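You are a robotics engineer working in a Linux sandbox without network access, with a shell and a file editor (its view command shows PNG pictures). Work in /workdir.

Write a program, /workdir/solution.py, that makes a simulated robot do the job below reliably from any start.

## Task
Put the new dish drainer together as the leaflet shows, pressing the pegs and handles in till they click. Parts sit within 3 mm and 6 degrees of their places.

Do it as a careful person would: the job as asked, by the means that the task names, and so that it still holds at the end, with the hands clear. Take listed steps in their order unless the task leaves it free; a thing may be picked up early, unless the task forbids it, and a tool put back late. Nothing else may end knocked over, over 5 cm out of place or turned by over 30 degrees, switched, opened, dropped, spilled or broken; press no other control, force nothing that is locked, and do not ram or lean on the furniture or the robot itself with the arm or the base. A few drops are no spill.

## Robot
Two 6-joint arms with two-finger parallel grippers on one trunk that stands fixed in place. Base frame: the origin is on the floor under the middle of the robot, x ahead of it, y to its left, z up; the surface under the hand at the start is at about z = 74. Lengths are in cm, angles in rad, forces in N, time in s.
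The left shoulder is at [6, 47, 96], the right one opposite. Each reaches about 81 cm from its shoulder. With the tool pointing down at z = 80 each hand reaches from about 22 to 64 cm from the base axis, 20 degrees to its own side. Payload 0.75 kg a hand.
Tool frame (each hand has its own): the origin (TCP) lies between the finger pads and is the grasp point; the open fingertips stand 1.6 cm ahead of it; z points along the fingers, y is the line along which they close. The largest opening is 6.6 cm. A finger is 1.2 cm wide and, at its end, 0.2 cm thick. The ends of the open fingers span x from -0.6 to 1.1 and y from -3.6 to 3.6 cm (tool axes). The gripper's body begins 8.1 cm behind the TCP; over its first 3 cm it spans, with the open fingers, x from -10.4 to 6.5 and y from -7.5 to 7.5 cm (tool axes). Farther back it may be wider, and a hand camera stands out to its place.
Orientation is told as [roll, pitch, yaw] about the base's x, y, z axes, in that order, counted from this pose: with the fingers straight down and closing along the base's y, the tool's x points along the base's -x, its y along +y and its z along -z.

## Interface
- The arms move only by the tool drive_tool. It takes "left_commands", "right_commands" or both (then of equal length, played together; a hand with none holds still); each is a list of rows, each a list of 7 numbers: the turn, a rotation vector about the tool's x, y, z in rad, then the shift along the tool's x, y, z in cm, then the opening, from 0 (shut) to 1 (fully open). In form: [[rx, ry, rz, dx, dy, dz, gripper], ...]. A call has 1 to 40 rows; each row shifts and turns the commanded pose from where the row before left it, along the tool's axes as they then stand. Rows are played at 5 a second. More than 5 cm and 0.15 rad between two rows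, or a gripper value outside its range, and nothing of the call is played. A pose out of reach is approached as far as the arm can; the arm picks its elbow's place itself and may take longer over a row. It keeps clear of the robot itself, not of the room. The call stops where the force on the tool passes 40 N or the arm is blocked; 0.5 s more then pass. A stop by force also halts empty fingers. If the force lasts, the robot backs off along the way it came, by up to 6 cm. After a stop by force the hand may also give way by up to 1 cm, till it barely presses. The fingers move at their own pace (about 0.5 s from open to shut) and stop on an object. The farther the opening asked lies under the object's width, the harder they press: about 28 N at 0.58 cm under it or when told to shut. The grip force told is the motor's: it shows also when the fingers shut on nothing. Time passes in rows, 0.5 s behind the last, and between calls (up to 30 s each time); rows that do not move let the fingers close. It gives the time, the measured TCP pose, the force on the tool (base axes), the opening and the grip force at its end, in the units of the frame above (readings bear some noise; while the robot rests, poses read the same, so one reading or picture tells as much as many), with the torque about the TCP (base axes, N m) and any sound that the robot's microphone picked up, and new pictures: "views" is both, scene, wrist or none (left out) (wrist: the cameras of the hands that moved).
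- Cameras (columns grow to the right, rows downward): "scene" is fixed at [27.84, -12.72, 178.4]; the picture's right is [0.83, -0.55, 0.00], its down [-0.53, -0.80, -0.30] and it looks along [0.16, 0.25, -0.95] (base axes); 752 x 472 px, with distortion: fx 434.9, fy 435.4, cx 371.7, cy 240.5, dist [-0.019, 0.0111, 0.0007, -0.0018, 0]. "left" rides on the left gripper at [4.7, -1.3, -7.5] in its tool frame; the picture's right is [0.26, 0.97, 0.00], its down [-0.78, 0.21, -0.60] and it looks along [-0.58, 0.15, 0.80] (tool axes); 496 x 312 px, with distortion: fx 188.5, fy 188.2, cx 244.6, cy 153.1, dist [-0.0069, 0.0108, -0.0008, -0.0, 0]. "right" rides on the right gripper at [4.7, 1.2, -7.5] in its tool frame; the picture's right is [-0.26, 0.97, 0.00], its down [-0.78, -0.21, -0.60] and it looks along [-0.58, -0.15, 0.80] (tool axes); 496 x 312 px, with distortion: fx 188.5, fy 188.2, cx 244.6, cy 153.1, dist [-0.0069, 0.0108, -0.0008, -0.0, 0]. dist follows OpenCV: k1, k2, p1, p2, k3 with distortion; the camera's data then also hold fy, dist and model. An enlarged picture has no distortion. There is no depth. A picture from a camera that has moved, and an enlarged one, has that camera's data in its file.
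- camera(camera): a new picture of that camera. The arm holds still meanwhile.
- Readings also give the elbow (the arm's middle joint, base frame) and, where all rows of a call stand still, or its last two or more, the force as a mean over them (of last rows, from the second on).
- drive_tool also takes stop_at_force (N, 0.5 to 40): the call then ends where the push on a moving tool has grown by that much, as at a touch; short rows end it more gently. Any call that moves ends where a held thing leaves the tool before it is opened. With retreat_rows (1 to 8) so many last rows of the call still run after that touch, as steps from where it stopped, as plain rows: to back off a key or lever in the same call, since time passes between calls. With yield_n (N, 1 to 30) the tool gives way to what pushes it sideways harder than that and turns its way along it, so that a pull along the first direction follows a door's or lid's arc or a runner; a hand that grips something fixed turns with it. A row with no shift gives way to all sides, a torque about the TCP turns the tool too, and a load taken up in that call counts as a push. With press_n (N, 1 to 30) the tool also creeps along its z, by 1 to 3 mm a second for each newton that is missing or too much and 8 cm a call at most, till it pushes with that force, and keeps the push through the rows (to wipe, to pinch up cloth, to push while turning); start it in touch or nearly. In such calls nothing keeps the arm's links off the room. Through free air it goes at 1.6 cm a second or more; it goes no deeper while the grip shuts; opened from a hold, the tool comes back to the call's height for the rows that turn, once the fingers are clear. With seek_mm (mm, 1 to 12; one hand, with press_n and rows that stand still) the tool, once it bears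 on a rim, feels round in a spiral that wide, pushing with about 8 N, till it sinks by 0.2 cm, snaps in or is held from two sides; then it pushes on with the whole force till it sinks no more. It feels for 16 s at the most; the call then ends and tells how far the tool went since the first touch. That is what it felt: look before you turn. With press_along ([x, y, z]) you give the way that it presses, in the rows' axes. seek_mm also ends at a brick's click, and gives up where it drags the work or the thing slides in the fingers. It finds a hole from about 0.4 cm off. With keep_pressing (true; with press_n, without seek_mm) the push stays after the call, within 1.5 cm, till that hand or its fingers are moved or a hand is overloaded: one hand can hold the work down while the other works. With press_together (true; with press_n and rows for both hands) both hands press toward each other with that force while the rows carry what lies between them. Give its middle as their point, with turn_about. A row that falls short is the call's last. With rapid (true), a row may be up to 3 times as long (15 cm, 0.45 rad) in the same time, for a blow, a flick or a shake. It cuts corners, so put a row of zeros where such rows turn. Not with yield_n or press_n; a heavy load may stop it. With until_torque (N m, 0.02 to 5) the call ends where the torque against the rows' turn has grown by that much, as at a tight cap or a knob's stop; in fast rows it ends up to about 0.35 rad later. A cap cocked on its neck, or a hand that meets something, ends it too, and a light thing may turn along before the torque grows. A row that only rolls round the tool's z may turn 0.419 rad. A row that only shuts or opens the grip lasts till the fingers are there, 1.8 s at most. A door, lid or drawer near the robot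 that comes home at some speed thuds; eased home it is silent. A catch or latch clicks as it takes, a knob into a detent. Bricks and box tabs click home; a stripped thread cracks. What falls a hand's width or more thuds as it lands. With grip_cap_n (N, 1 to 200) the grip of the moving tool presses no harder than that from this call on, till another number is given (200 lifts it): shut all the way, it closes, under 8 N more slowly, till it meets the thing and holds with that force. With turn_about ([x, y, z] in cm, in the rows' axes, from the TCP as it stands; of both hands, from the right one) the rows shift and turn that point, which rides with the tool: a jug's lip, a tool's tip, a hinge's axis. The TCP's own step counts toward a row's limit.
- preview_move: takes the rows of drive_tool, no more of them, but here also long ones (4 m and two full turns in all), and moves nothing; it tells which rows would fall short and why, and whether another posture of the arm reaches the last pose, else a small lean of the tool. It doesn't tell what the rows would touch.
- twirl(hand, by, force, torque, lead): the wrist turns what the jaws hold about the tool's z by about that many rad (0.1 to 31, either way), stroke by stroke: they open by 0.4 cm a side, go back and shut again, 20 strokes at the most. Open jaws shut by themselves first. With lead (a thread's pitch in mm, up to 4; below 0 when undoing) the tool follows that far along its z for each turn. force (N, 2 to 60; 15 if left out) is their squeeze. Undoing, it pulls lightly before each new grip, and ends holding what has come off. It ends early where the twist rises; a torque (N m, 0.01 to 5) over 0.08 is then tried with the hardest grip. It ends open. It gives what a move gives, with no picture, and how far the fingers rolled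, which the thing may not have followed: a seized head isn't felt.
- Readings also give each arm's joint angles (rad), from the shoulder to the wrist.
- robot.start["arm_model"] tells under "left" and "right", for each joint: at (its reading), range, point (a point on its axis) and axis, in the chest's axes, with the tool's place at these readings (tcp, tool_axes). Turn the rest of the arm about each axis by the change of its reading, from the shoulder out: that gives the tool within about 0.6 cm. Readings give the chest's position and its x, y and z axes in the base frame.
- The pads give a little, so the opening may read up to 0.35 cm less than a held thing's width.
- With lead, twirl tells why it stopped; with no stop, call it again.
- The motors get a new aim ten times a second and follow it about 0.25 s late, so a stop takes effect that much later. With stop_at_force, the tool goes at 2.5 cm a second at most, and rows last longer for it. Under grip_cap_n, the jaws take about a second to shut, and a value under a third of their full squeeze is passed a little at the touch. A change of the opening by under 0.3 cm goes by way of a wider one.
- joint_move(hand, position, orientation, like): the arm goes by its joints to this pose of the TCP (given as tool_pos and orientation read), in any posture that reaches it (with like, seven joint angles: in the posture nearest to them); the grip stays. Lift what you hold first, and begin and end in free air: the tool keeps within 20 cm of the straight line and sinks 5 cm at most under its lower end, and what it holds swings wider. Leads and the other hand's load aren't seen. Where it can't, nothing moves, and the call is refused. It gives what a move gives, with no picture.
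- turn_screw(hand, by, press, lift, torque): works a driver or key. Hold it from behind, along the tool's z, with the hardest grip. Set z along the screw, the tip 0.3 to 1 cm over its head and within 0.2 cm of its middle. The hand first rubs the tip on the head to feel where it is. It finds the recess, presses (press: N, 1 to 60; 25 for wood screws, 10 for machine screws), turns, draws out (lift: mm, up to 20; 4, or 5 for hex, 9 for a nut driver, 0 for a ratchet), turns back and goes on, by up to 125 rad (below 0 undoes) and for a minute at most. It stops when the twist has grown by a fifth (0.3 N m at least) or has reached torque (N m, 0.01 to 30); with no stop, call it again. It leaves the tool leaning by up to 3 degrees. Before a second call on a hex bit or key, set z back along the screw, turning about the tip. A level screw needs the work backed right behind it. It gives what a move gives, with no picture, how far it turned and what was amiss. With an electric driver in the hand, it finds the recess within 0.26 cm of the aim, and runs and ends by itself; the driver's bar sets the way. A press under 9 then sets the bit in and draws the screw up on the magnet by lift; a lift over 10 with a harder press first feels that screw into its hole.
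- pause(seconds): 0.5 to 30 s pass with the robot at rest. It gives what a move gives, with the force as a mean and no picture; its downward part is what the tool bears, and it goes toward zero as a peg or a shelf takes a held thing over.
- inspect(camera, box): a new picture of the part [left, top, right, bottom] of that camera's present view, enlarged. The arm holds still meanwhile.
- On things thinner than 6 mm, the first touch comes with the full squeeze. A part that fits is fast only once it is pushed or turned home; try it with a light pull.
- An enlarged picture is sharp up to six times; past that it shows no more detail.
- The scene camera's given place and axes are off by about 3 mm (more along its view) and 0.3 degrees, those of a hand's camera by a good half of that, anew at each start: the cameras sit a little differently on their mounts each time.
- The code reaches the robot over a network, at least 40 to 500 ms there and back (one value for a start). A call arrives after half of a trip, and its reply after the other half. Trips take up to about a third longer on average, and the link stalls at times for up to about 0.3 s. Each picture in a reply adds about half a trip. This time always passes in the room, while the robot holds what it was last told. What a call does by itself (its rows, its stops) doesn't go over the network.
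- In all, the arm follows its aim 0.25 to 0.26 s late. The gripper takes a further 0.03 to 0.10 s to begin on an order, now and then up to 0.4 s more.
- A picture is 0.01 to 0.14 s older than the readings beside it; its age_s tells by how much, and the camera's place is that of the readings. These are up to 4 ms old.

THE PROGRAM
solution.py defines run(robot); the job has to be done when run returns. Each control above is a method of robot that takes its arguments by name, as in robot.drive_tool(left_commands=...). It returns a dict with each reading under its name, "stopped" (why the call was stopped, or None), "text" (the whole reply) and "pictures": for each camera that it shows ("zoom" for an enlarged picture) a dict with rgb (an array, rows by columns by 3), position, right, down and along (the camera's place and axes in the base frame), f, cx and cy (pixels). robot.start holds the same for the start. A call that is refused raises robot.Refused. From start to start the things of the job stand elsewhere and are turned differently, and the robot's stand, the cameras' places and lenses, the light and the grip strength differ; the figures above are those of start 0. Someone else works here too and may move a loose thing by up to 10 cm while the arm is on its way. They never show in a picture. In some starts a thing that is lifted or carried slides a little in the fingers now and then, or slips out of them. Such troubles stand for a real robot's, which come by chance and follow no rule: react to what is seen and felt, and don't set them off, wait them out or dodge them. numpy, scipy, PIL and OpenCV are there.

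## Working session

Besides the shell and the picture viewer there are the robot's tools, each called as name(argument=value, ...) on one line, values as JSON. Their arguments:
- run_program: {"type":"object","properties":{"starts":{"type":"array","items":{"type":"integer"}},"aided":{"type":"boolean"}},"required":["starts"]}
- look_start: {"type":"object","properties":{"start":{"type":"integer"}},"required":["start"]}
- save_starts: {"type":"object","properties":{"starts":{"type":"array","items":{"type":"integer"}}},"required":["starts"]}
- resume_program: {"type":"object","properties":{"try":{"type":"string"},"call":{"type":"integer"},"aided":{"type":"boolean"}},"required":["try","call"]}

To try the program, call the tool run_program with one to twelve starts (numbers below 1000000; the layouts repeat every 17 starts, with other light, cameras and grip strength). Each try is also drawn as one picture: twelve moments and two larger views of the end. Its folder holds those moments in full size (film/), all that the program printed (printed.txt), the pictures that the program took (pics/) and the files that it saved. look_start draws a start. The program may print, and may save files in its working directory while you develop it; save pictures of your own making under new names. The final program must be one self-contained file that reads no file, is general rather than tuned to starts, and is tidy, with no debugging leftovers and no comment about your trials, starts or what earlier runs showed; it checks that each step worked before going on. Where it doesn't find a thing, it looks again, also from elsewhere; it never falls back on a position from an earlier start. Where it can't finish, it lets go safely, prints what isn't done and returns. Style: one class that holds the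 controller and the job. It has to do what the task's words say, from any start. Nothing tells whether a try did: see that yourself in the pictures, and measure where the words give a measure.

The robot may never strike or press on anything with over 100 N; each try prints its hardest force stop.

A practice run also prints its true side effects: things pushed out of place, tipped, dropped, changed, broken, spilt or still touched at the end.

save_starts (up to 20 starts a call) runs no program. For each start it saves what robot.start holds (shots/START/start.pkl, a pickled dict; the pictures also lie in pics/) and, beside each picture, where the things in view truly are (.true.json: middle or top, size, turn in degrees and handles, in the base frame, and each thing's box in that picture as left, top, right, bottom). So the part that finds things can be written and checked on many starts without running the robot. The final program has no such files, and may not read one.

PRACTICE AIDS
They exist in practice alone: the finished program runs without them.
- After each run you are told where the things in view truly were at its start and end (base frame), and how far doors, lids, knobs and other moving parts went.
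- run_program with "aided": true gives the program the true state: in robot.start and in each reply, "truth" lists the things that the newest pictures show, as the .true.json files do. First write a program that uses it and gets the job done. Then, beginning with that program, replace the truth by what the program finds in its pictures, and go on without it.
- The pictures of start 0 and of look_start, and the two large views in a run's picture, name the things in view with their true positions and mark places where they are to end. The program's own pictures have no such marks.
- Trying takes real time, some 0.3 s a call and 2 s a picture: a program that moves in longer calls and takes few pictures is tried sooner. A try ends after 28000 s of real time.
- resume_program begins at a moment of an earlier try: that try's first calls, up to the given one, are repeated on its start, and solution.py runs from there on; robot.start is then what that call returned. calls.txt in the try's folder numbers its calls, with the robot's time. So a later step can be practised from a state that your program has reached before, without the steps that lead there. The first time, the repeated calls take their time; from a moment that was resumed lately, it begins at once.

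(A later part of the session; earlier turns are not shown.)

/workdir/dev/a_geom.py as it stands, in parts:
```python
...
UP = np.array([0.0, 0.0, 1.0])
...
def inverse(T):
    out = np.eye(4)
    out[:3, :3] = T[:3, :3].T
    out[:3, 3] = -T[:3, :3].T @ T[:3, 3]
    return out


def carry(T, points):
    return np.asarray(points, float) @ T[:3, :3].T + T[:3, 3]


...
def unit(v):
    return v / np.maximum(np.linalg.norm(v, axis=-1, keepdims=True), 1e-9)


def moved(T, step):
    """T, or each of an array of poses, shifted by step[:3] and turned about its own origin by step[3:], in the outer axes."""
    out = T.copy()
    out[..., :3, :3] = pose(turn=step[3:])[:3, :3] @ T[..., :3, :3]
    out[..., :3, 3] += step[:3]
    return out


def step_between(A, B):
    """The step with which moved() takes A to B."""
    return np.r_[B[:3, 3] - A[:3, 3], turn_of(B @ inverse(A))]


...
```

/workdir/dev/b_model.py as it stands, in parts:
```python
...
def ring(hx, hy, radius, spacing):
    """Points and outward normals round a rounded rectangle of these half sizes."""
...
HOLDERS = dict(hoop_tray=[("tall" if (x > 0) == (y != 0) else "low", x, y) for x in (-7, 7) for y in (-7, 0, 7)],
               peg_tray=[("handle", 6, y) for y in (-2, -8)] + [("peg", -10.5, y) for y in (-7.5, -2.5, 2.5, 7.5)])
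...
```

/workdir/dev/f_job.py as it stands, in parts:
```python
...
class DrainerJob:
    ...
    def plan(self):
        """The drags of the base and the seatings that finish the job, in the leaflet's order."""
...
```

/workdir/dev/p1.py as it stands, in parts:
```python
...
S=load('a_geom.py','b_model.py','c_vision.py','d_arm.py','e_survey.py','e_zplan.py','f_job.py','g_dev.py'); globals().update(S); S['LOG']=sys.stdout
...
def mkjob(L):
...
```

```bash
cd /workdir; cat dev/c_vision.py | cut -c1-200; cat dev/e_survey.py | cut -c1-200
```

```text
# ---------------------------------------------------------------- pictures


def make_view(picture):
    """An undistorted picture with its camera's pose and the channels in which edges are sought."""
    T = np.eye(4)
    T[:3, :3] = Rotation.from_matrix(np.column_stack([picture[k] for k in ("right", "down", "along")])).as_matrix()
    T[:3, 3] = picture["position"]
    rgb = picture["rgb"].astype(np.float32)
    r, g, b = cv2.split(rgb)
    channels = [np.log(0.4 * g + 0.6 * b + 30),
                1.5 * np.clip((r - g) / (r + g + 20), 0.1, 0.6),
                1.5 * np.clip((g - r) / (r + g + 20), 0.0, 0.5),
                np.log(r + 30),
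                4 * np.log(b + 200) - 2 * np.log(r + 200),
                2 * np.log(r + 30) - 1.2 * np.log(b + 30)]
    return SimpleNamespace(T=T, f=picture["f"], centre=np.array([picture["cx"], picture["cy"]]), rgb=rgb,
                           channels=channels, slopes={}, fits=[], hidden=np.zeros(r.shape, np.uint8), fingers=None)


def slopes(view, blur):
    """Gradients (channel, row, column, 2) of the view at this blur, scaled to the height of a step."""
    if blur not in view.slopes:
        soft = [cv2.GaussianBlur(c, (0, 0), blur) for c in view.channels]
        gain = 2.5 * math.hypot(blur, 0.9) / 8
        view.slopes[blur] = np.stack([np.dstack([cv2.Sobel(c, -1, 1, 0), cv2.Sobel(c, -1, 0, 1)]) for c in soft]) * gain
    return view.slopes[blur]


def project(view, points):
    """Pixels and depths of points."""
    q = (np.asarray(points, float) - view.T[:3, 3]) @ view.T[:3, :3]
    depth = np.maximum(q[..., 2], 0.5)
    return view.centre + view.f * q[..., :2] / depth[..., None], depth


def lookup(image, pixels, outside=0):
    """The image's values at the nearest pixels."""
    x, y = np.rint(np.clip(pixels, -1, 9999)).astype(int).T
    inside = (x >= 0) & (y >= 0) & (x < image.shape[1]) & (y < image.shape[0])
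    return np.where(inside, image[np.where(inside, y, 0), np.where(inside, x, 0)], outside).T


def paint_hull(mask, pixels):
    corners = np.rint(np.clip(pixels, -8000, 8000) * 8).astype(np.int32)
    cv2.fillConvexPoly(mask, cv2.convexHull(corners), 1, shift=3)


def silhouette(view, kind, T, whole=True):
    """The pixels that the thing covers, or its rods alone."""
    mask = np.zeros_like(view.hidden)
    form = SHAPES[kind]
    for corners in form.blocks * whole:
        pixels, depth = project(view, carry(T, corners))
        if depth.min() > 1:
            paint_hull(mask, pixels)
    if len(form.rods):
        centres = carry(T, form.rods[:, :3])
        across = unit(np.cross(centres - view.T[:3, 3], view.T[:3, 1]))
        other = unit(np.cross(across, centres - view.T[:3, 3]))
        angles = np.arange(12)[:, None, None] * math.pi / 6
        pixels, depth = project(view, centres + form.rods[:, 6:7] * (np.cos(angles) * across + np.sin(angles) * other))
        for k in np.flatnonzero(depth.min(axis=0) > 1):
            paint_hull(mask, pixels[:, k])
    return mask


def grown(mask, pixels):
    size = 2 * max(1, round(pixels)) + 1
    return cv2.dilate(mask, np.ones((size, size), np.uint8))


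def edges_of(view, kind, T, hidden=None, above=-1.0):
    """The edges that a thing at T shows in the view: point, tangent, way to the brighter side (own axes), channel."""
    form = SHAPES[kind]
    eye = carry(inverse(T), view.T[:3, 3])
    e = form.edges
    sight = unit(eye - e[:, :3])
    first, second = (e[:, 6:9] * sight).sum(1) > 0.06, (e[:, 9:12] * sight).sum(1) > 0.06
    both, outline = first & second, (first != second) & (e[:, 20] > 0)
    contrast = np.where(both, e[:, 18] - e[:, 19], np.where(e[:, 21] >= 0, 1, np.where(first, e[:, 18], e[:, 19]) - FLOOR))
    side = np.where(first[:, None], e[:, 12:15], e[:, 15:18]) * np.sign(contrast)[:, None]
    channel = np.where(both, e[:, 22], np.maximum(e[:, 21], LIGHT))
    rows = [np.column_stack([e[:, :6], side, channel, outline])[(both | outline) & (contrast != 0)]]
    r = form.rods
    sight = unit(eye - r[:, :3])
    across = np.cross(r[:, 3:6], sight)
    slant = np.linalg.norm(across, axis=1)
    sides = [(r[slant > 0.12], sign * unit(across[slant > 0.12])) for sign in (-1, 1)]
    for k in np.flatnonzero((slant[1:-1] < np.minimum(slant[:-2], slant[2:]) - 1e-4) & (slant[1:-1] < 0.14)) + 1:
        sides.append((r[[k] * 24], unit(np.cross(ring(1, 1, 1, 0.26)[1], sight[k]))))
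    for centres, out in sides:
        along = unit(np.cross(out, eye - centres[:, :3]))
        rows.append(np.column_stack([centres[:, :3] + centres[:, 6:7] * out, along, -out, centres[:, 7], np.ones(len(out))]))
    rows = np.vstack(rows)
    pixels, normals, depth = edge_pixels(view, rows, T)
    covered = view.hidden if hidden is None else view.hidden | hidden
    keep = (lookup(covered, pixels + 3 * normals, 1) == 0) & (lookup(covered, pixels - 3 * normals, 1) == 0)
    keep &= (depth > 2) & (rows[:, 2] > above)
    if form.blocks:
        keep &= (rows[:, 10] == 0) | (lookup(silhouette(view, kind, T, kind != "handle"), pixels - 2.5 * normals) == 0)
    rows = rows[keep]
    if view.fingers:
        mount, opening = view.fingers
        rays = mount[:3, 3] + np.linspace(0.25, 0.97, 30)[:, None, None] * (carry(mount @ inverse(view.T) @ T, rows[:, :3]) - mount[:3, 3])
        rows = rows[hand_gaps(rays, opening + 0.24 * (1.6 - rays[..., 2]))[:2].min(axis=(0, 1)) > 0]
    if len(form.boxes):
        ray = eye - rows[:, None, :3]
        ray[np.abs(ray) < 1e-6] = 1e-6
        a, b = (form.boxes[:, :3] + 0.04 - rows[:, None, :3]) / ray, (form.boxes[:, 3:] - 0.04 - rows[:, None, :3]) / ray
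        enter, leave = np.minimum(a, b).max(2), np.maximum(a, b).min(2)
        rows = rows[~((enter < leave) & (enter > 0)).any(1)]
    return rows


def edge_pixels(view, rows, T):
    """Pixels of the edges, their normals in the picture (toward the brighter side) and their depths."""
    points = carry(T, rows[:, :3])
    pixels, depth = project(view, points)
    along = project(view, points + 0.02 * rows[:, 3:6] @ T[:3, :3].T)[0] - pixels
    side = project(view, points + 0.02 * rows[:, 6:9] @ T[:3, :3].T)[0] - pixels
    normals = unit(along[:, ::-1] * [1, -1])
    return pixels, normals * np.where((normals * side).sum(1) < 0, -1, 1)[:, None], depth


def match_edges(view, rows, T, reach):
    """For each edge: its pixel, its normal, the way along that to the best edge in the picture, and that one's weight."""
    pixels, normals, _ = edge_pixels(view, rows, T)
    blur = 2.0 if reach > 7 else 1.0
    ways = np.arange(-math.ceil(reach) - 1, math.ceil(reach) + 2)
    probes = (pixels[:, None] + ways[None, :, None] * normals[:, None]).astype(np.float32)
    found = np.zeros(probes.shape, np.float32)
    for channel in np.unique(rows[:, 9]).astype(int):
        mine = rows[:, 9] == channel
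        found[mine] = cv2.remap(slopes(view, blur)[channel], probes[mine], None, cv2.INTER_LINEAR)
    rise = (found * normals[:, None]).sum(2)
    rise = np.where(rows[:, 9:10] == PALE, np.abs(rise), rise)
    straight = rise > 0.88 * np.linalg.norm(found, axis=2)
    left, mid, right = rise[:, :-2], rise[:, 1:-1], rise[:, 2:]
    worth = np.clip((mid - 0.03) / 0.12, 0, 1) * straight[:, 1:-1] * (mid >= left) * (mid > right)
    best = np.argmax(worth * np.sqrt(np.clip(mid, 0, 0.6)) * np.exp(-(ways[1:-1] / reach) ** 2), axis=1)
    k = np.arange(len(rows)), best
    fine = 0.5 * (left[k] - right[k]) / np.minimum(left[k] - 2 * mid[k] + right[k], -1e-6)
    return pixels, normals, ways[1:-1][best] + np.clip(fine, -0.5, 0.5), worth[k]


def edge_rates(view, rows, T, normals, pivot):
    """How far each edge moves along its normal for a shift, and a turn about the pivot (outer axes)."""
    points = carry(T, rows[:, :3])
    pixels, depth = project(view, points)
    slant = ((pixels - view.centre) * normals).sum(1) / view.f
    rate = np.column_stack([normals, -slant]) @ view.T[:3, :3].T * (view.f / depth)[:, None]
    return np.hstack([rate, np.cross(points - pivot, rate)])


def refine(view, rows, T, prior, spread, reaches):
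    """Moves T till its edges lie on the picture's. prior: the expected pose's frame (T's own at that pose, pivot) and spread."""
    expected, frame = prior
    axes = np.kron(np.eye(2), frame[:3, :3])
    stiffness = axes @ np.diag(1 / np.square(spread)) @ axes.T
    offset = inverse(expected) @ frame
    for reach in reaches:
        _, normals, way, weight = match_edges(view, rows, T, reach)
        here = T @ offset
        rates, gone = edge_rates(view, rows, T, normals, here[:3, 3]), step_between(frame, here)
        step, scale = np.zeros(6), max(0.7, reach / 4)
        for soft in (2.0, 1.4, 1.0, 1.0):
            w = weight / (1 + ((way - rates @ step) / (soft * scale)) ** 2) ** 2 / (2.5 * scale) ** 2
            step = np.linalg.solve(rates.T * w @ rates + stiffness, rates.T * w @ way - stiffness @ gone)
        T = moved(here, step) @ inverse(offset)
    return T


def agreement(view, rows, T):
    """The share of the edges that the picture shows in their places."""
    if len(rows) < 12:
        return 0.0
    _, _, way, weight = match_edges(view, rows, T, 2.5)
    return float(np.mean(np.sqrt(weight) * np.exp(-(way / 1.5) ** 2)))


def hide_fingers(view, tool, opening):
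    """Marks the pixels of a hand's view that its own fingers cover."""
    wedge = [(x, y, z) for z, xs, ys in ((1.65, (-0.4, 0.9), (0, 0.3)), (-4.4, (-2.6, 2.7), (0, 2.2))) for x in xs for y in ys]
    root = [(x, y, z) for z, xs in ((-4.0, (-3.0, 2.5)), (-5.0, (-3.0, 2.9)), (-6.6, (-3.0, 2.3))) for x in xs for y in (0, 4.4)]
    for side in (-1, 1):
        for corners in (wedge, root):
            paint_hull(view.hidden, project(view, carry(tool, (np.array(corners) + [0, opening / 2, 0]) * [1, side, 1]))[0])
    view.hidden = grown(view.hidden, 2)


def grid(*axes):
    return np.stack(np.meshgrid(*axes, indexing="ij"), -1).reshape(-1, len(axes))


def span(reach, step):
    count = math.floor(reach / step + 0.5)
    return np.arange(-count, count + 1) * step


def likely_steps(view, rows, T, pivot, steps, slack, count):
    """Those few of the steps (shift, turn about the pivot) that best lay the edges within slack pixels of the picture's."""
    rows = rows[np.random.default_rng(0).permutation(len(rows))[:260]]
    _, normals, _ = edge_pixels(view, rows, T)
    sectors = np.rint(np.arctan2(normals[:, 1], normals[:, 0]) * 8 / math.pi).astype(int) % 16
    kinds, index = np.unique(rows[:, 9].astype(int) * 16 + sectors, return_inverse=True)
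    maps = []
    for kind in kinds:
        slope = slopes(view, 1.3)[kind // 16]
        rise = slope @ np.float32([math.cos(kind * math.pi / 8), math.sin(kind * math.pi / 8)])
        rise = np.abs(rise) if kind // 16 == PALE else rise
        fit = np.clip((rise - 0.04) / 0.2, 0, 1) * (rise > 0.92 * cv2.magnitude(slope[..., 0].copy(), slope[..., 1].copy()))
        fit = cv2.GaussianBlur(cv2.dilate(fit, np.ones((2 * slack - 1,) * 2, np.uint8)), (0, 0), slack / 2)
        fit -= 0.7 * cv2.blur(fit, (10 * slack + 1,) * 2)
        maps.append(cv2.copyMakeBorder(np.where(view.hidden > 0, np.float32(0), fit), 1, 1, 1, 1, cv2.BORDER_CONSTANT, value=0))
    maps, arms, scores = np.array(maps), (carry(T, rows[:, :3]) - pivot).astype(np.float32), []
    for chunk in np.array_split(steps, len(steps) // 1500 + 1):
        turns = (view.T[:3, :3].T @ Rotation.from_rotvec(chunk[:, 3:]).as_matrix()).astype(np.float32)
        q = turns @ arms.T + ((pivot + chunk[:, :3] - view.T[:3, 3]) @ view.T[:3, :3]).astype(np.float32)[:, :, None]
        scale = view.f / np.maximum(q[:, 2], 0.5)
        x = np.clip(q[:, 0] * scale + view.centre[0] + 1.5, 0, maps.shape[2] - 1).astype(np.int32)
        y = np.clip(q[:, 1] * scale + view.centre[1] + 1.5, 0, maps.shape[1] - 1).astype(np.int32)
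        scores.append(maps[index, y, x].mean(1))
    scores, best = np.concatenate(scores), []
    middle = arms[:: max(1, len(arms) // 6)]
    places = steps[:, None, :3] + np.cross(steps[:, None, 3:], middle)
    apart = 4 * slack * np.linalg.norm(middle.mean(0) + pivot - view.T[:3, 3]) / view.f
    for _ in range(count):
        k = int(np.argmax(scores))
        best.append(steps[k])
        scores[np.linalg.norm(places - places[k], axis=2).max(1) < apart] = -9
    return best


def about(pivot, step):
    """The motion that turns about the pivot and shifts, as a pose."""
    return pose(pivot + step[:3], step[3:]) @ pose(-pivot)


def scene_edges(view, things, others=()):
    """The edges of several things (kind, pose, height above which it shows) in the base frame, as far as nothing hides them."""
    eye, rows = view.T[:3, 3], []
    covers = [(np.linalg.norm(T[:3, 3] - eye), silhouette(view, kind, T)) for kind, T, _ in [*things, *others]]
    for k, (kind, T, above) in enumerate(things):
        hidden = np.zeros_like(view.hidden)
        for j, (far, cover) in enumerate(covers):
            if j != k and (far < covers[k][0] or not SHAPES[kind].blocks):
                hidden |= cover
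        mine = edges_of(view, kind, T, hidden, above)
        mine[:, :9] = (mine[:, :9].reshape(-1, 3) @ T[:3, :3].T).reshape(-1, 9)
        mine[:, :3] += T[:3, 3]
        rows.append(mine)
    return np.vstack(rows)


def register(view, things, others, frame, spread, steps=None, slack=4):
    """The motion that lays the things on the view, and how well. It is a small one in the frame, or near one of the steps."""
    still, pivot = np.eye(4), frame[:3, 3]
    rows = scene_edges(view, things, others)
    if len(rows) < 12:
        return still, 0.0
    tries = [still]
    if steps is not None:
        tries += [about(pivot, step) for step in likely_steps(view, rows, still, pivot, steps, slack, 4)]
    tries = [refine(view, rows, E, (still, frame), spread, (10, 7, 5, 3)) for E in tries]
    E = max(tries, key=lambda E: agreement(view, rows, E))
    camera, view.T = view.T, inverse(E) @ view.T
    rows = scene_edges(view, things, others)
    view.T = camera
    E = refine(view, rows, E, (still, frame), spread, (4, 3, 2, 2))
    view.fits.append((rows, E))
    return E, agreement(view, rows, E)


# ---------------------------------------------------------------- the table from above

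CELL = 0.5
MAP_X, MAP_Y = np.arange(12, 88, CELL), np.arange(-66, 70, CELL)
PLANAR = [1.5, 1.5, 0.02, 0.001, 0.001, 0.1]


def from_above(view, image, height):
    """An image of the view, laid out on the map's cells at this height over the table."""
    pixels = project(view, grid(MAP_X, MAP_Y, [TABLE_Z + height]))[0].reshape(len(MAP_X), -1, 2)
    return cv2.remap(image.astype(np.float32), pixels.astype(np.float32), None, cv2.INTER_LINEAR)


def colours(view):
    """Masks of the view's wood, greys, tray colour, red and teal. The wood's own colour sets the white balance."""
    r, g, b = cv2.split(np.log(cv2.GaussianBlur(view.rgb, (0, 0), 0.7) + 8))
    warm, yellow = r - g, g - b
    brown = (warm > 0.2) & (warm < 0.6) & (yellow > 0.1)
    warm, yellow = warm - np.median(warm[brown]) + 0.35, yellow - np.median(yellow[brown]) + 0.25
    light = np.exp(g - np.median(g[brown]))
    red, teal = (warm > 0.7) | ((warm > 0.14) & (yellow < 0.1) & (light < 0.65)), warm < -0.3
    return SimpleNamespace(wood=(warm > 0.24) & ~red & (yellow > 0.1), grey=(np.abs(warm) < 0.14) & (np.abs(yellow) < 0.13),
                           tray=(warm < 0.23) & ~teal & (yellow > 0.17), red=red, teal=teal, light=light)


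def table_edge(view, masks):
    """How far ahead the table begins."""
    middle = np.abs(MAP_Y) < 55
    wood = from_above(view, masks.wood * masks.light, 0)[:, middle].mean(1)
    rise = wood[3:] - wood[:-3]
    return float(MAP_X[np.argmax(rise[: len(rise) * 2 // 5])] + 1.5 * CELL)


def peaks(scores, count, apart):
    """The best few cells (x, y, layer) of scores (layer, x, y) that lie apart from each other."""
    layers, best, found = scores.argmax(0), scores.max(0), []
    for _ in range(count):
        i, j = np.unravel_index(np.argmax(best), best.shape)
        found.append((MAP_X[i], MAP_Y[j], layers[i, j]))
        best[np.hypot(MAP_X[:, None] - MAP_X[i], MAP_Y - MAP_Y[j]) < apart] = -9
    return found


def dish_guesses(view, masks, kind):
    """Poses at which a patch of the dish's colour and size lies, either way round."""
    own = masks.grey if kind == "base" else masks.tray
    patch = from_above(view, np.where(view.hidden, 0.4, own + 0.5 * (masks.red | masks.teal)), 1.0) * (MAP_X[:, None] > BODY_ENDS[0])
    half = SHAPES[kind].edges[:, :2].max(0)
    cells, yaws, scores = grid(span(23, CELL), span(23, CELL), [0]), np.radians(np.arange(0, 180, 4)), []
    for yaw in yaws:
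        out = (np.abs(carry(flat(0, 0, 0, -yaw), cells)[:, :2]) - half).max(1).reshape(int(math.sqrt(len(cells))), -1)
        inside, border, around = out < 0, (out < 0) & (out > -2), (out > 0) & (out < 2)
        kernel = 0.5 * inside / inside.sum() + 0.5 * border / border.sum() - 0.7 * around / around.sum()
        scores.append(cv2.filter2D(patch, -1, kernel.astype(np.float32)))
    return [flat(x, y, TABLE_Z, yaws[k] + flip) for x, y, k in peaks(np.array(scores), 3, 12) for flip in (0, math.pi)]


def cup_guesses(view, masks):
    """Places at which something red of a cup's size stands."""
    layers = [cv2.blur(from_above(view, masks.red, height), (9, 9)) for height in (1.0, 3.5, 6.0, 8.8)]
    beyond = np.minimum(*[cv2.blur(from_above(view, masks.red, height), (9, 9)) for height in (-5.0, 14.5)])
    scores = 0.5 * np.mean(layers, axis=0) + 0.5 * np.min(layers, axis=0) - 0.1 * beyond
    return [(x, y) for x, y, _ in peaks(scores[None], 6, 5.5) if scores[MAP_X == x, MAP_Y == y] > 0.45]


def fit_flat(view, host, contents, T, others=(), shift=1.5, turn=0.07, slack=2):
    """Lays a thing that stands on the table, with what it holds, on a view of the scene camera."""
    things = [(host, T, -1)] + [(kind, T @ at, 1.15) for kind, at in contents]
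    steps = grid(span(shift, 0.3), span(shift, 0.3), [0], [0], [0], span(turn, 0.025 if contents or host != "cup" else 0.1))
    E, score = register(view, things, others, T, PLANAR, steps, slack)
    T = E @ T
    shown = 1 - lookup(view.hidden, project(view, carry(T, SHAPES[host].edges[:, :3]))[0], 1).mean()
    return flat(*T[:3, 3], yaw_of(T)), score * min(1, shown / 0.4)


def find_dish(view, masks, name, contents, last):
    """The pose of the base or of a tray, sought first where it last stood, and how well it fits."""
    fits = [fit_flat(view, name, contents, T) for T in last]
    if not fits or fits[0][1] < 0.5:
        for T in dish_guesses(view, masks, name):
            fits.append(fit_flat(view, name, contents, T))
            if fits[-1][1] > 0.5:
                break
    return max(fits, key=lambda fit: fit[1])


def distances(cells):
    """How far each cell of the map lies from these cells; inside them it is negative."""
    cells = cv2.morphologyEx(cells.astype(np.uint8), cv2.MORPH_OPEN, np.ones((4, 4), np.uint8))
    return CELL * (cv2.distanceTransform(1 - cells, cv2.DIST_L2, 5) - cv2.distanceTransform(cells, cv2.DIST_L2, 5))


def ground(view, masks, things, edge):
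    """Two maps: how far each cell lies from anything but these things (kind, pose), and how far bare table is seen round it.

    Greys near the table's edge are the floor's or the robot's. What is not seen counts as free only in the table's front part.
    """
    known = np.zeros_like(view.hidden)
    for kind, T in things:
        paint_hull(known, project(view, carry(T, np.vstack([SHAPES[kind].edges[:, :3], SHAPES[kind].rods[:, :3]])))[0])
    strange = from_above(view, ~masks.wood & (grown(known, 4) == 0) & (masks.light > 0.3), 0) > 0.5
    unseen = [from_above(view, view.hidden == 0, height) < 0.5 for height in (0, 9.5)]
    floor = (grown((from_above(view, masks.grey, 0) > 0.5).astype(np.uint8), 2) > 0) & (MAP_X[:, None] < edge + 25)
    ahead = MAP_X[:, None] - edge
    return distances(np.where(unseen[0], ahead > 42, strange & ~floor & (ahead > 2))), distances(strange | unseen[0] | unseen[1] | (ahead < 0))
```

```bash
cd /workdir; sed -n 60,200p dev/e_zplan.py | cut -c1-220; cat dev/p2.py; ls shots | tr '\n' ' '
```

```text
    return image[i, j]


def gaps_to(T, half, radius):
    """How far each cell of the map lies outside a rounded rectangle."""
    out = np.abs(carry(inverse(T), grid(MAP_X, MAP_Y, [0]))[:, :2]) - half + radius
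    return (np.linalg.norm(out.clip(0), axis=1) + out.max(1).clip(None, 0) - radius).reshape(len(MAP_X), -1)


def height_map(balls, trays):
    """For each cell, the height that the hand has to stay above."""
    heights = np.zeros((len(MAP_X), len(MAP_Y)), np.float32)
    for T in trays:
        heights[gaps_to(T, (14.5, 11.5), 1.8) < 0.2] = TABLE_Z + 1.5
    for x, y, z, radius in balls[np.argsort(balls[:, 2])]:
        centre = round((y - MAP_Y[0]) / CELL), round((x - MAP_X[0]) / CELL)
        cv2.circle(heights, centre, round((radius + 1.3) / CELL), z + radius + 0.8, -1)
    return heights


def bumps(bases, tool, opening, heights):
    """At which poses of the base the hand, at this pose in the base's frame, comes under the heights."""
    out = opening / 2
    points = carry(tool, np.vstack([grid([0.25], [-out - 0.3, out + 0.3], [1.5]), grid([-1.3, 1.8], [-out - 1.3, out + 1.3], [-1.3]),
                                    grid([-2.4, 0, 2.9], [-out - 4.4, -out - 2, out + 2, out + 4.4], [-4.1]),
                                    grid([-2.7, 3.2], span(7.5, 2.5), [-6.5]), grid([6.7], span(3.4, 2.2), [-6.4]), grid([6.5], span(7.5, 2.5), [-8.1])]))
    points = points[TABLE_Z + points[:, 2] < heights.max()]
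    return (TABLE_Z + points[:, 2] < at_cells(heights, over_table(bases, points))).any(1)


def base_lattice(base, gaps, bounds, cups, edge):
    """The poses that the base can take: poses, the present one's number, pairs of neighbours, the cost of each such move and of each pose.

    gaps, bounds and cups: maps of the distances to what it should not touch, to what it must stay out of, and to the cups.
    """
    xs, ys = base[0, 3] + span(30, SHIFT_STEP), base[1, 3] + span(30, SHIFT_STEP)
    xs = xs[(xs >= min(edge + 9, base[0, 3])) & (xs <= max(edge + 30, base[0, 3]))]
    cells = grid(xs, ys, yaw_of(base) + TURN_STEP * np.arange(TURNS))
    poses = np.tile(np.eye(4), (len(cells), 1, 1))
    poses[:, :3, :3] = Rotation.from_rotvec(cells[:, 2:] * UP).as_matrix()
    poses[:, :3, 3] = cells * [1, 1, 0] + TABLE_Z * UP
    outlines = over_table(poses, ring(17, 11.5, 1.65, 2.5)[0])
    gap, bound = at_cells(gaps, outlines).min(1), at_cells(bounds, outlines).min(1)
    here = np.argmin(np.abs(poses - base).sum((1, 2)))
    free = bound >= min(0, bound[here])
    number = np.where(free, np.cumsum(free) - 1, -1).reshape(len(xs), len(ys), TURNS)
    overhang = np.maximum(edge - outlines[free, :, 0].min(1), 0)
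    unease = 0.1 * np.maximum(0.8 - gap[free], 0) + 0.002 * overhang ** 2
    toll = 1 + np.maximum(1.2 - gap[free], 0) ** 2 + 1.5 * (at_cells(cups, outlines[free]).min(1) < 2) + 0.015 * overhang ** 2
    padded, pairs, costs = np.pad(number, ((1, 1), (1, 1), (0, 0)), constant_values=-1), [], []
    for i, j, k in grid(*[[-1, 0, 1]] * 3)[14:]:
        other = np.roll(padded, (i, j, k), (0, 1, 2))[1:-1, 1:-1]
        both = (number >= 0) & (other >= 0)
        pairs.append(np.column_stack([number[both], other[both]]))
        costs.append(0.012 * math.hypot(SHIFT_STEP * i, SHIFT_STEP * j, 14 * TURN_STEP * k) * toll[pairs[-1]].sum(1))
    return SimpleNamespace(poses=poses[free], here=number.ravel()[here], pairs=np.vstack(pairs), costs=np.concatenate(costs), unease=unease, overhang=overhang)


def hold_graph(lattice, heights, effort):
    """Nodes: each pose of the base, free and then in each hold that a hand can have on it. Links: taking hold, letting go and dragging."""
    count = len(lattice.poses)
    holds, states, links = [(None, -1)], [np.arange(count)], []
    for hand in SHOULDER:
        for k, (G, width, lean) in enumerate(HOLDS):
            cost = effort(hand, lattice.poses @ G, 0, 1.0)
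            able = np.flatnonzero(cost < 1)
            able = able[~bumps(lattice.poses[able], G, width, heights)]
            node = np.full(count, -1)
            node[able] = sum(map(len, states)) + np.arange(len(able))
            ends = able[~bumps(lattice.poses[able], G, width + 1.3, heights)]
            ends_cost = 0.7 + lean + cost[ends]
            pairs = node[lattice.pairs]
            both = (pairs >= 0).all(1)
            links += [np.column_stack([ends, node[ends], ends_cost, np.full(len(ends), k)]),
                      np.column_stack([pairs[both], lattice.costs[both] * (1 + cost[lattice.pairs[both, 0]]), np.full(both.sum(), k)])]
            holds += [(hand, k)]
            states.append(able)
    return SimpleNamespace(links=np.vstack(links), state=np.concatenate(states), hold=np.repeat(np.arange(len(holds)), list(map(len, states))), holds=holds)


def after_drags(graph, costs, filled):
    """The least cost of each pose if the base may first be dragged, with these seats filled; and the node from which each node is reached."""
    balls = balls_of([(seat[0], seat_pose(seat)) for seat in filled])
    usable = np.array([clearance(G, width + 1.3, balls) > 0.6 and all(math.dist(seat[1:3], G[:2, 3]) > 3 for seat in filled) for G, width, _ in HOLDS])
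    a, b, cost, _ = graph.links[usable[graph.links[:, 3].astype(int)]].T
    source, known, cost = len(graph.state), np.flatnonzero(costs < NEVER), cost * (1 + len(filled) / 14)
    matrix = csr_matrix((np.r_[cost, cost, costs[known] + 1], (np.r_[a, b, np.full(len(known), source)], np.r_[b, a, known])), (source + 1,) * 2)
    least, before = dijkstra(matrix, indices=source, return_predecessors=True)
    return least[: len(costs)] - 1, before


def cheapest_course(lattice, graph, steps, filled, seating, reluctance):
    """The drags and seatings that finish the job.

    steps: for each, the orders of (seat, part) that it may be done in. seating gives the cost of one for each pose of the base.
    reluctance: what it costs more to begin with a drag.
    """
    elsewhere = np.arange(len(lattice.poses)) != lattice.here
    costs, history = np.where(elsewhere, np.inf, 0), []
    for orders in steps:
        first, tried = after_drags(graph, costs, filled), []
        if not history:
            first[0][elsewhere] += reluctance
        for order in orders:
            done, trail = list(filled), []
            for seat, part in order:
                if not trail:
                    mine, before = first
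                elif seat[0] in ("tall", "low"):
                    before = None
                else:
                    mine, before = after_drags(graph, mine, done)
                mine = mine + seating(seat, part, done)
                done.append(seat)
                trail.append((seat, part, before))
            tried.append((mine, trail))
        costs, filled = np.min([mine for mine, _ in tried], axis=0), done
        history.append(tried)
    costs = costs + 0.3 * np.maximum(lattice.overhang - 1, 0)
    node, course = int(np.argmin(costs)), []
    total = costs[node]
    for tried in history[::-1] if total < NEVER else []:
        for seat, part, before in min(tried, key=lambda option: option[0][node])[1][::-1]:
            course.append(SimpleNamespace(seat=seat, part=part, path=[]))
            while before is not None and before[node] < len(graph.state):
                held, node = graph.hold[node], before[node]
                if graph.hold[node] and not held:
                    hand, k = graph.holds[graph.hold[node]]
                    course.append(SimpleNamespace(seat=None, hand=hand, hold=HOLDS[k], path=[]))
                if graph.hold[node]:
                    course[-1].path.insert(0, lattice.poses[graph.state[node]])
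    return course[::-1], total
import sys; a=sys.argv[1:]; sys.argv=sys.argv[:1]
from p1 import *
for L in [int(x) for x in a] or range(17):
    job=mkjob(L); print('L',L,end=' ')
    def pick(hand,part,G): part.host,part.at=hand,inverse(G)
    def put(hand,part,host,place): part.host,part.at=host,place
    job.pick,job.put=pick,put
    course=job.plan()
    try:
        for k,m in enumerate(course):
            if m.path:
                for cup in [p for p in job.parts if not p.host]:
                    if job.in_the_way(cup,m): job.set_aside(cup,course[k:])
                job.dishes['base']=m.path[-1]
            else:
                p=m.part or next(p for p in job.parts if p.kind==m.seat[0] and p.host!='base'); p.host,p.at='base',seat_pose(m.seat)
    except RuntimeError as e: print('   FAIL',e)
0 1 10 11 12 13 14 15 16 2 3 4 5 6 7 8 9 
```

```bash
cd /workdir; cat dev/d_arm.py | cut -c1-200; cat dev/a_geom.py | sed -n 1,80p; cat dev/p1.py
```

```text
# ---------------------------------------------------------------- the arms

SHOULDER = dict(left=np.array([6.0, 47.0, 96.0]), right=np.array([6.0, -47.0, 96.0]))
UPPER_ARM, FOREARM, HAND, STRETCHED = 30.6, 30.0, 20.0, 59.6
FULL_OPENING = 6.6
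STIFFNESS = np.array([90, 240, 230, 25, 80, 10])  # N m per rad
# The robot keeps this hull of the hand (tool axes) out of its own body, which ends at this x and this z.
HULL = np.vstack([grid([-1.8, 1.8], [-4.2, 4.2], [1.6]), grid([-3, 3], [-6.2, 6.2], [-2.5, -6]), grid([-3, 6.8], [-6.2, 6.2], [-8.3])])
BODY_ENDS = np.array([[18.3], [84.4]])


def wrist_of(hand, T):
    """The wrist's place from the shoulder, for one tool pose or an array of them."""
    return T[..., :3, 3] - HAND * T[..., :3, 2] - SHOULDER[hand]


def joints_of(hand, T):
    """Joint angles (first axis) that give the tool this pose, with the elbow up; the arm is stretched where it is too far."""
    x, y, z = np.moveaxis(wrist_of(hand, T), -1, 0)
    far = np.minimum(np.sqrt(x * x + y * y + z * z), STRETCHED)
    bend = np.arccos((far ** 2 - UPPER_ARM ** 2 - FOREARM ** 2) / (2 * UPPER_ARM * FOREARM))
    waist = np.arctan2(y, x)
    lift = np.arctan2(np.hypot(x, y), z) - np.arctan2(FOREARM * np.sin(bend), UPPER_ARM + FOREARM * np.cos(bend))
    c, s, down, out = (a[..., None] for a in (np.cos(waist), np.sin(waist), np.cos(lift + bend), np.sin(lift + bend)))
    ahead, aside = c * T[..., 0, :3] + s * T[..., 1, :3], c * T[..., 1, :3] - s * T[..., 0, :3]
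    under, along = down * ahead - out * T[..., 2, :3], out * ahead + down * T[..., 2, :3]
    return np.array([waist, lift, bend, np.arctan2(aside[..., 2], under[..., 2]), np.arccos(np.clip(along[..., 2], -1, 1)),
                     np.arctan2(along[..., 1], -along[..., 0])])


def strain(hand, T, margin=0.0):
    """A cost that is below 1 where the arm reaches the pose with room to spare."""
    q = joints_of(hand, T)
    far = np.linalg.norm(wrist_of(hand, T), axis=-1) + margin
    shares = [(far - 54) / 5, (30 - far) / 4, (abs(q[5]) - 2.3) / 0.5, (abs(q[3]) - 0.9) / 0.5, (0.8 - q[4]) / 0.4, (q[4] - 1.85) / 0.25]
    return np.max(shares, axis=0).clip(0) ** 4


def body_gap(T):
    """How far the hand stays from the robot's body, for one tool pose or an array of them."""
    return (T[..., ::2, :3] @ HULL.T + T[..., ::2, 3:] - BODY_ENDS).max(-2).min(-1)


def pose_of(hand, q):
    """The tool's pose at these joint angles."""
    return (flat(*SHOULDER[hand], q[0]) @ pose(turn=(0, q[1], 0)) @ pose((0, 0, UPPER_ARM), (0, q[2], 0))
            @ flat(0, 0, FOREARM, q[3]) @ pose(turn=(0, q[4], 0)) @ flat(0, 0, HAND, q[5]))


def joint_rates(hand, q):
    """The tool's step (rows) for a turn of each joint (columns)."""
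    T = pose_of(hand, q)
    return np.column_stack([step_between(T, pose_of(hand, q + nudge)) for nudge in np.eye(6) * 1e-5]) / 1e-5


def play(q):
    """How far each joint's aim must lead before the joint follows, in rad. The shoulder's grows with its load."""
    out = UPPER_ARM * math.sin(q[1]) + FOREARM * math.sin(q[1] + q[2])
    return np.array([0.003, 0.00026 * max(out, 25), 0.006, 0.004, 0.0035, 0.0035])


def tool_pose(place, orientation):
    T = pose(place)
    T[:3, :3] = Rotation.from_euler("xyz", orientation).as_matrix()
    return T @ TOOL_DOWN


def bearing(hand, T):
    x, y, _ = T[:3, 3] - SHOULDER[hand]
    return math.atan2(y, x)


def line(hand, A, B, pace):
    """Poses from A (left out) straight to B, turning the way that the wrist can."""
    ends = []
    for T in (A, B):
        angles = Rotation.from_matrix((T @ TOOL_DOWN)[:3, :3]).as_euler("xyz")
        angles[2] = bearing(hand, T) + wrap(angles[2] - bearing(hand, T))
        ends.append(np.r_[T[:3, 3], angles])
    way = ends[1] - ends[0]
    count = max(1, math.ceil(np.linalg.norm(way[:3]) / pace), math.ceil(np.linalg.norm(way[3:]) / (0.03 * pace)))
    return [tool_pose(*np.split(ends[0] + way * k / count, 2)) for k in range(1, count + 1)]


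def rows_through(aims, opening):
    """The rows of drive_tool that lead from the first aim through the others."""
    rows = []
    for A, B in zip(aims, aims[1:]):
        step = inverse(A) @ B
        count = max(1, math.ceil(np.linalg.norm(step[:3, 3]) / 4.9), math.ceil(np.linalg.norm(turn_of(step)) / 0.145))
        turn, shift = turn_of(step) / count, step[:3, 3] / count
        for k in range(count):
            rows.append([*turn.tolist(), *(shift @ pose(turn=k * turn)[:3, :3]).tolist(), min(1.0, max(0.0, opening / FULL_OPENING))])
    return rows


def hide_arm(view, hand, tool, elbow):
    """Marks the pixels of the scene camera's view that this arm covers."""
    joints = [(SHOULDER[hand] - 12 * UP, 11), (SHOULDER[hand], 5.5), (elbow, 6.8), (carry(tool, -HAND * UP), 5),
              (carry(tool, (-2.5, 0, -11)), 9.5), (tool[:3, 3], 3.5)]
    circle = ring(1, 1, 1, 0.4)[1] @ view.T[:3, :3].T
    for pair in zip(joints, joints[1:]):
        paint_hull(view.hidden, project(view, np.vstack([np.add(centre, radius * circle) for centre, radius in pair]))[0])


def hand_gaps(points, opening):
    """How far points (tool axes) lie outside the fingers, their roots, their rail, the camera and the gripper's body."""
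    x, y, z = np.moveaxis(points, -1, 0)
    out, back, wide = np.abs(y) - opening / 2, 1.6 - z, np.abs(x - 0.25)
    pieces = [(-back, -out, 0.93 * (out - 0.2 - 0.39 * back), 0.95 * (wide - 0.6 - 0.34 * back), wide - 2.7, out - 4.4),
              (z + 4.1, wide - 2.7, -out, out - 4.4),
              (z + 6.5, wide - 3.0, np.abs(y) - 7.5),
              (z + 6.4, np.abs(x - 4.7) - 2.0, np.abs(y) - 3.4),
              (z + 8.1, x - 6.5, -10.4 - x, np.abs(y) - 7.5)]
    return np.array([np.max(piece, axis=0) for piece in pieces])


def clearance(tool, opening, balls):
    """The gap between the hand and the nearest of these balls (centre, radius)."""
    near = balls[np.abs(balls[:, :3] - tool[:3, 3]).max(1) < 18]
    return float((hand_gaps((near[:, :3] - tool[:3, 3]) @ tool[:3, :3], opening) - near[:, 3]).min(initial=9))


import math
import re
from types import SimpleNamespace

import cv2
import numpy as np
from scipy.sparse import csr_matrix
from scipy.sparse.csgraph import dijkstra
from scipy.spatial.transform import Rotation

# ---------------------------------------------------------------- rigid motions

UP = np.array([0.0, 0.0, 1.0])
TOOL_DOWN = np.diag([-1.0, 1.0, -1.0, 1.0])


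def pose(place=(0, 0, 0), turn=(0, 0, 0)):
    """4 x 4 pose from a place and a rotation vector."""
    T = np.eye(4)
    T[:3, :3] = cv2.Rodrigues(np.asarray(turn, float))[0]
    T[:3, 3] = place
    return T


def flat(x, y, z, yaw=0.0):
    return pose((x, y, z), (0, 0, yaw))


def inverse(T):
    out = np.eye(4)
    out[:3, :3] = T[:3, :3].T
    out[:3, 3] = -T[:3, :3].T @ T[:3, 3]
    return out


def carry(T, points):
    return np.asarray(points, float) @ T[:3, :3].T + T[:3, 3]


def turn_of(T):
    return Rotation.from_matrix(T[:3, :3]).as_rotvec()


def yaw_of(T):
    return math.atan2(T[1, 0], T[0, 0])


def tilt_of(T):
    return math.acos(min(1.0, max(-1.0, T[2, 2])))


def wrap(angle, period=2 * math.pi):
    return (angle + period / 2) % period - period / 2


def unit(v):
    return v / np.maximum(np.linalg.norm(v, axis=-1, keepdims=True), 1e-9)


def moved(T, step):
    """T, or each of an array of poses, shifted by step[:3] and turned about its own origin by step[3:], in the outer axes."""
    out = T.copy()
    out[..., :3, :3] = pose(turn=step[3:])[:3, :3] @ T[..., :3, :3]
    out[..., :3, 3] += step[:3]
    return out


def step_between(A, B):
    """The step with which moved() takes A to B."""
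    return np.r_[B[:3, 3] - A[:3, 3], turn_of(B @ inverse(A))]


def lifted(T, height, aside=(0, 0)):
    out = T.copy()
    out[..., :3, 3] += [*aside, height]
    return out


from util import *
from sheet import sheet
import time
os.chdir('/workdir'); os.makedirs('/tmp/p',exist_ok=True); os.chdir('/tmp/p')
S=load('a_geom.py','b_model.py','c_vision.py','d_arm.py','e_survey.py','e_zplan.py','f_job.py','g_dev.py'); globals().update(S); S['LOG']=sys.stdout
os.chdir('/workdir')
EDGE={12:23,13:23,14:28,15:23,16:23}
def mkjob(L):
    st=pickle.load(open(f'shots/{L}/start.pkl','rb'))
    R=SimpleNamespace(start=st); job=DrainerJob(R)
    if L<12:
        D=pickle.load(open(f'runs/015_start{L+17}/survey.pkl','rb')); job.dishes=dict(D['dishes'])
        for p,T in zip(job.parts[-2:],D['cups']): p.at=T
        v=make_view(D['full']); m=colours(v); job.edge=table_edge(v,m)
        job.tray_homes=[job.dishes[t] for t in HOLDERS]; job.open_ground,job.bare_table=ground(v,m,job.standing()+list(job.dishes.items()),job.edge); return job
    else:
        R.camera=lambda camera:{'truth':json.load(open(f'shots/{L}/pics/000_scene.true.json'))['things']}
        true_survey(job); job.edge=EDGE[L]; cells=np.zeros((len(MAP_X),len(MAP_Y)),np.uint8); cells[MAP_X>job.edge+42]=1
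    job.open_ground=CELL*(cv2.distanceTransform(1-cells,cv2.DIST_L2,5)-cv2.distanceTransform(cells,cv2.DIST_L2,5))
    job.bare_table=np.minimum(job.open_ground,MAP_X[:,None]-job.edge); job.tray_homes=[job.dishes[t] for t in HOLDERS]
    return job
def pic(job,course):
    k=3; im=cv2.resize(np.where(job.open_ground<0,90,230).astype(np.uint8)[::-1,::-1],None,fx=1.5,fy=1.5,interpolation=0); im=cv2.cvtColor(im,cv2.COLOR_GRAY2BGR)
    def P(p): return np.rint(np.stack([(MAP_Y[-1]-p[...,1])*k,(MAP_X[-1]-p[...,0])*k],-1)).astype(np.int32)
    def box(T,h,c): cv2.polylines(im,[P(carry(T,[(h[0],h[1],0),(-h[0],h[1],0),(-h[0],-h[1],0),(h[0],-h[1],0)]))],True,c,1,cv2.LINE_AA)
    cv2.polylines(im,[P(np.array([[job.edge,-66],[job.edge,70]]))],False,(0,0,0))
    for t in HOLDERS: box(job.dishes[t],(14.5,11.5),(0,150,200))
    for p in job.parts:
        if p.kind=='cup': box(p.at,(2.6,2.6),(0,0,255))
    cols=[(0,0,0),(255,0,0),(0,160,0),(200,0,200),(0,200,200),(0,0,200)]
    def base(T,c): box(T,(17,11.5),c); box(T@flat(9.5,3.7,0),(3,6.5),c)
    base(job.dishes['base'],cols[0]); n=0
    for m in course:
        if m.path:
            n+=1; base(m.path[-1],cols[n%6]); cv2.polylines(im,[P(np.array([(T@m.hold[0])[:3,3] for T in m.path]))],False,cols[n%6],2)
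    return im
if __name__=='__main__':
    ims=[]
    for L in [int(a) for a in sys.argv[1:]] or range(17):
        job=mkjob(L); t0=time.time(); print('L',L,'edge',job.edge,end=' ')
        try: course=job.plan()
        except RuntimeError as e: print(e); course=[]
        print('   %.1fs'%(time.time()-t0)); im=pic(job,course); cv2.putText(im,str(L),(5,20),0,0.7,(0,0,255),2); ims.append(im)
    cv2.imwrite('a.png',sheet(ims,4))
```

```bash
cd /workdir/dev; sed -i 's/job.tray_homes=\[job.dishes\[t\] for t in HOLDERS\]/job.tray_homes={t:job.dishes[t] for t in HOLDERS}/g' p1.py
cat > p5.py <<'E'
import sys; a=sys.argv[1:]; sys.argv=sys.argv[:1]
from p1 import *
def pushed(path, tray, mu=0.6):
    """quasi-static push of a tray by the base along the path"""
    bo=ring(17,11.5,1.65,0.5)[0]; to=ring(14.5,11.5,1.8,0.5)[0]
    def sdf(T,half,r,P):
        q=carry(inverse(T),P)[:,:2]; out=np.abs(q)-half+r
        d=np.linalg.norm(out.clip(0),axis=1)+out.max(1).clip(None,0)-r
        n=np.where((out.max(1)>0)[:,None],unit(out.clip(0)),np.eye(2)[out.argmax(1)])*np.sign(q)
        return d,n@T[:2,:2].T
    for A,B in zip(path,path[1:]):
        st=step_between(A,B); prev=A
        for k in range(1,11):
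            T=moved(A,st*k/10)
            for it in range(3):
                P=carry(T,bo)*[1,1,0]+tray[2,3]*UP; d,n=sdf(tray,(14.5,11.5),1.8,P); i=d.argmin(); c=(d[i],-n[i],P[i])
                P=carry(tray,to); d,n=sdf(T,(17,11.5),1.65,P); i=d.argmin()
                if d[i]<c[0]: c=(d[i],n[i],P[i])
                d,n,p=c
                if d>=-1e-3: break
                r=(p-tray[:3,3])[:2]; J=np.array([-r[1],r[0]]); t=np.array([-n[1],n[0]])
                M=np.eye(2)+np.outer(J,J)/12**2
                v=(p-carry(prev@inverse(T),p))[:2]*(it==0); want=-d*n+(v@t)*t
                f=np.linalg.solve(M,want)
                if abs(f@t)>mu*(f@n):
                    f=n+mu*np.sign(f@t)*t; f=f*(-d)/max(0.2,n@M@f)
                tray=moved(tray,np.r_[f,0,0,0,J@f/144])
            prev=T
    return tray
if __name__=='__main__':
  S['LOG']=open('/dev/null','w')
  for L in [int(x) for x in a] or range(17):
    job=mkjob(L); print('L',L,end=': ')
    for nudge in (-0.3,0.8,1.6,2.4):
        S['NUDGE']=nudge; tot=[]
        job.note=lambda *x,**k: tot.append(x[1])
        try:
            course=job.plan(); s=''
            for t in HOLDERS:
                T=job.dishes[t]
                for m in course:
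                    if m.path: T=pushed(m.path,T)
                d=step_between(job.dishes[t],T); s+=' %.1f/%.0f'%(math.hypot(*d[:2]),math.degrees(d[5]))
            print('[%.1f d%d%s]'%(tot[0],sum(bool(m.path) for m in course),s),end=' ',flush=True)
        except RuntimeError: print('[none]',end=' ')
    print()
E
(python p5.py 0 1 2 3 4 5 6 7 8 > o1.txt 2>&1 &) ; python p5.py 9 10 11 12 13 14 15 16 > o2.txt 2>&1; sleep 45; cat o1.txt o2.txt
```

```text
L 0: [16.7 d3 0.0/0 0.0/0] [16.7 d3 0.0/0 0.0/0] [16.7 d3 0.0/0 0.0/0] [16.7 d3 0.0/0 0.0/0] 
L 1: [16.1 d2 0.0/0 0.0/0] [16.1 d2 0.0/0 0.0/0] [16.1 d2 0.0/0 0.0/0] [16.1 d2 0.0/0 0.0/0] 
L 2: [15.4 d2 0.0/0 0.0/0] [15.4 d2 0.0/0 0.0/0] [15.4 d2 0.0/0 0.0/0] [15.4 d2 0.0/0 0.0/0] 
L 3: [9.0 d2 0.0/0 0.0/0] [9.0 d2 0.2/-1 0.0/0] [9.0 d2 0.2/-1 0.0/0] [9.0 d2 0.2/-1 0.0/0] 
L 4: [none] [22.2 d3 0.4/-2 0.8/0] [21.3 d2 0.4/-2 1.5/-0] [21.3 d2 0.4/-2 1.5/-0] 
L 5: [15.2 d3 0.0/0 0.0/0] [15.2 d3 0.0/0 0.0/0] [15.2 d3 0.0/0 0.0/0] [15.2 d3 0.0/0 0.0/0] 
L 6: [10.4 d2 0.0/0 0.0/0] [10.4 d2 0.0/0 0.0/0] [10.4 d2 0.0/0 0.0/0] [10.4 d2 0.0/0 0.0/0] 
L 7: [none] [15.7 d2 0.2/-1 1.3/-0] [15.7 d2 0.2/-1 1.3/-0] [15.7 d2 0.2/-1 1.3/-0] 
L 8: [28.1 d3 0.0/0 0.0/0] [12.8 d2 0.5/-2 0.4/-1] [12.8 d2 0.5/-2 0.4/-1] [12.8 d2 0.5/-2 0.4/-1] 
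L 9: [7.5 d1 0.0/0 0.0/0] [7.5 d1 0.0/0 0.0/0] [7.5 d1 0.0/0 0.0/0] [7.5 d1 0.0/0 0.0/0] 
L 10: [11.4 d2 0.0/0 0.0/0] [11.4 d2 0.0/0 0.0/0] [11.4 d2 0.0/0 0.0/0] [11.4 d2 0.0/0 0.0/0] 
L 11: [10.6 d2 0.0/0 0.0/0] [8.7 d2 0.1/-0 0.0/0] [8.7 d2 0.1/-0 0.0/0] [8.7 d2 0.1/-0 0.0/0] 
L 12: [9.8 d1 0.0/0 0.0/0] [9.8 d1 0.0/0 0.0/0] [9.8 d1 0.0/0 0.0/0] [9.8 d1 0.0/0 0.0/0] 
L 13: [7.6 d2 0.0/0 0.0/0] [7.6 d2 0.0/0 0.0/0] [7.6 d2 0.0/0 0.0/0] [7.6 d2 0.0/0 0.0/0] 
L 14: [12.0 d2 0.0/0 0.0/0] [12.0 d2 0.0/0 0.0/0] [12.0 d2 0.0/0 0.0/0] [12.0 d2 0.0/0 0.0/0] 
L 15: [7.9 d2 0.0/0 0.0/0] [7.9 d2 0.0/0 0.0/0] [7.9 d2 0.0/0 0.0/0] [7.9 d2 0.0/0 0.0/0] 
L 16: [none] [9.1 d2 0.0/0 0.2/-0] [9.1 d2 0.0/0 0.2/-0] [9.1 d2 0.0/0 0.2/-0] 
```

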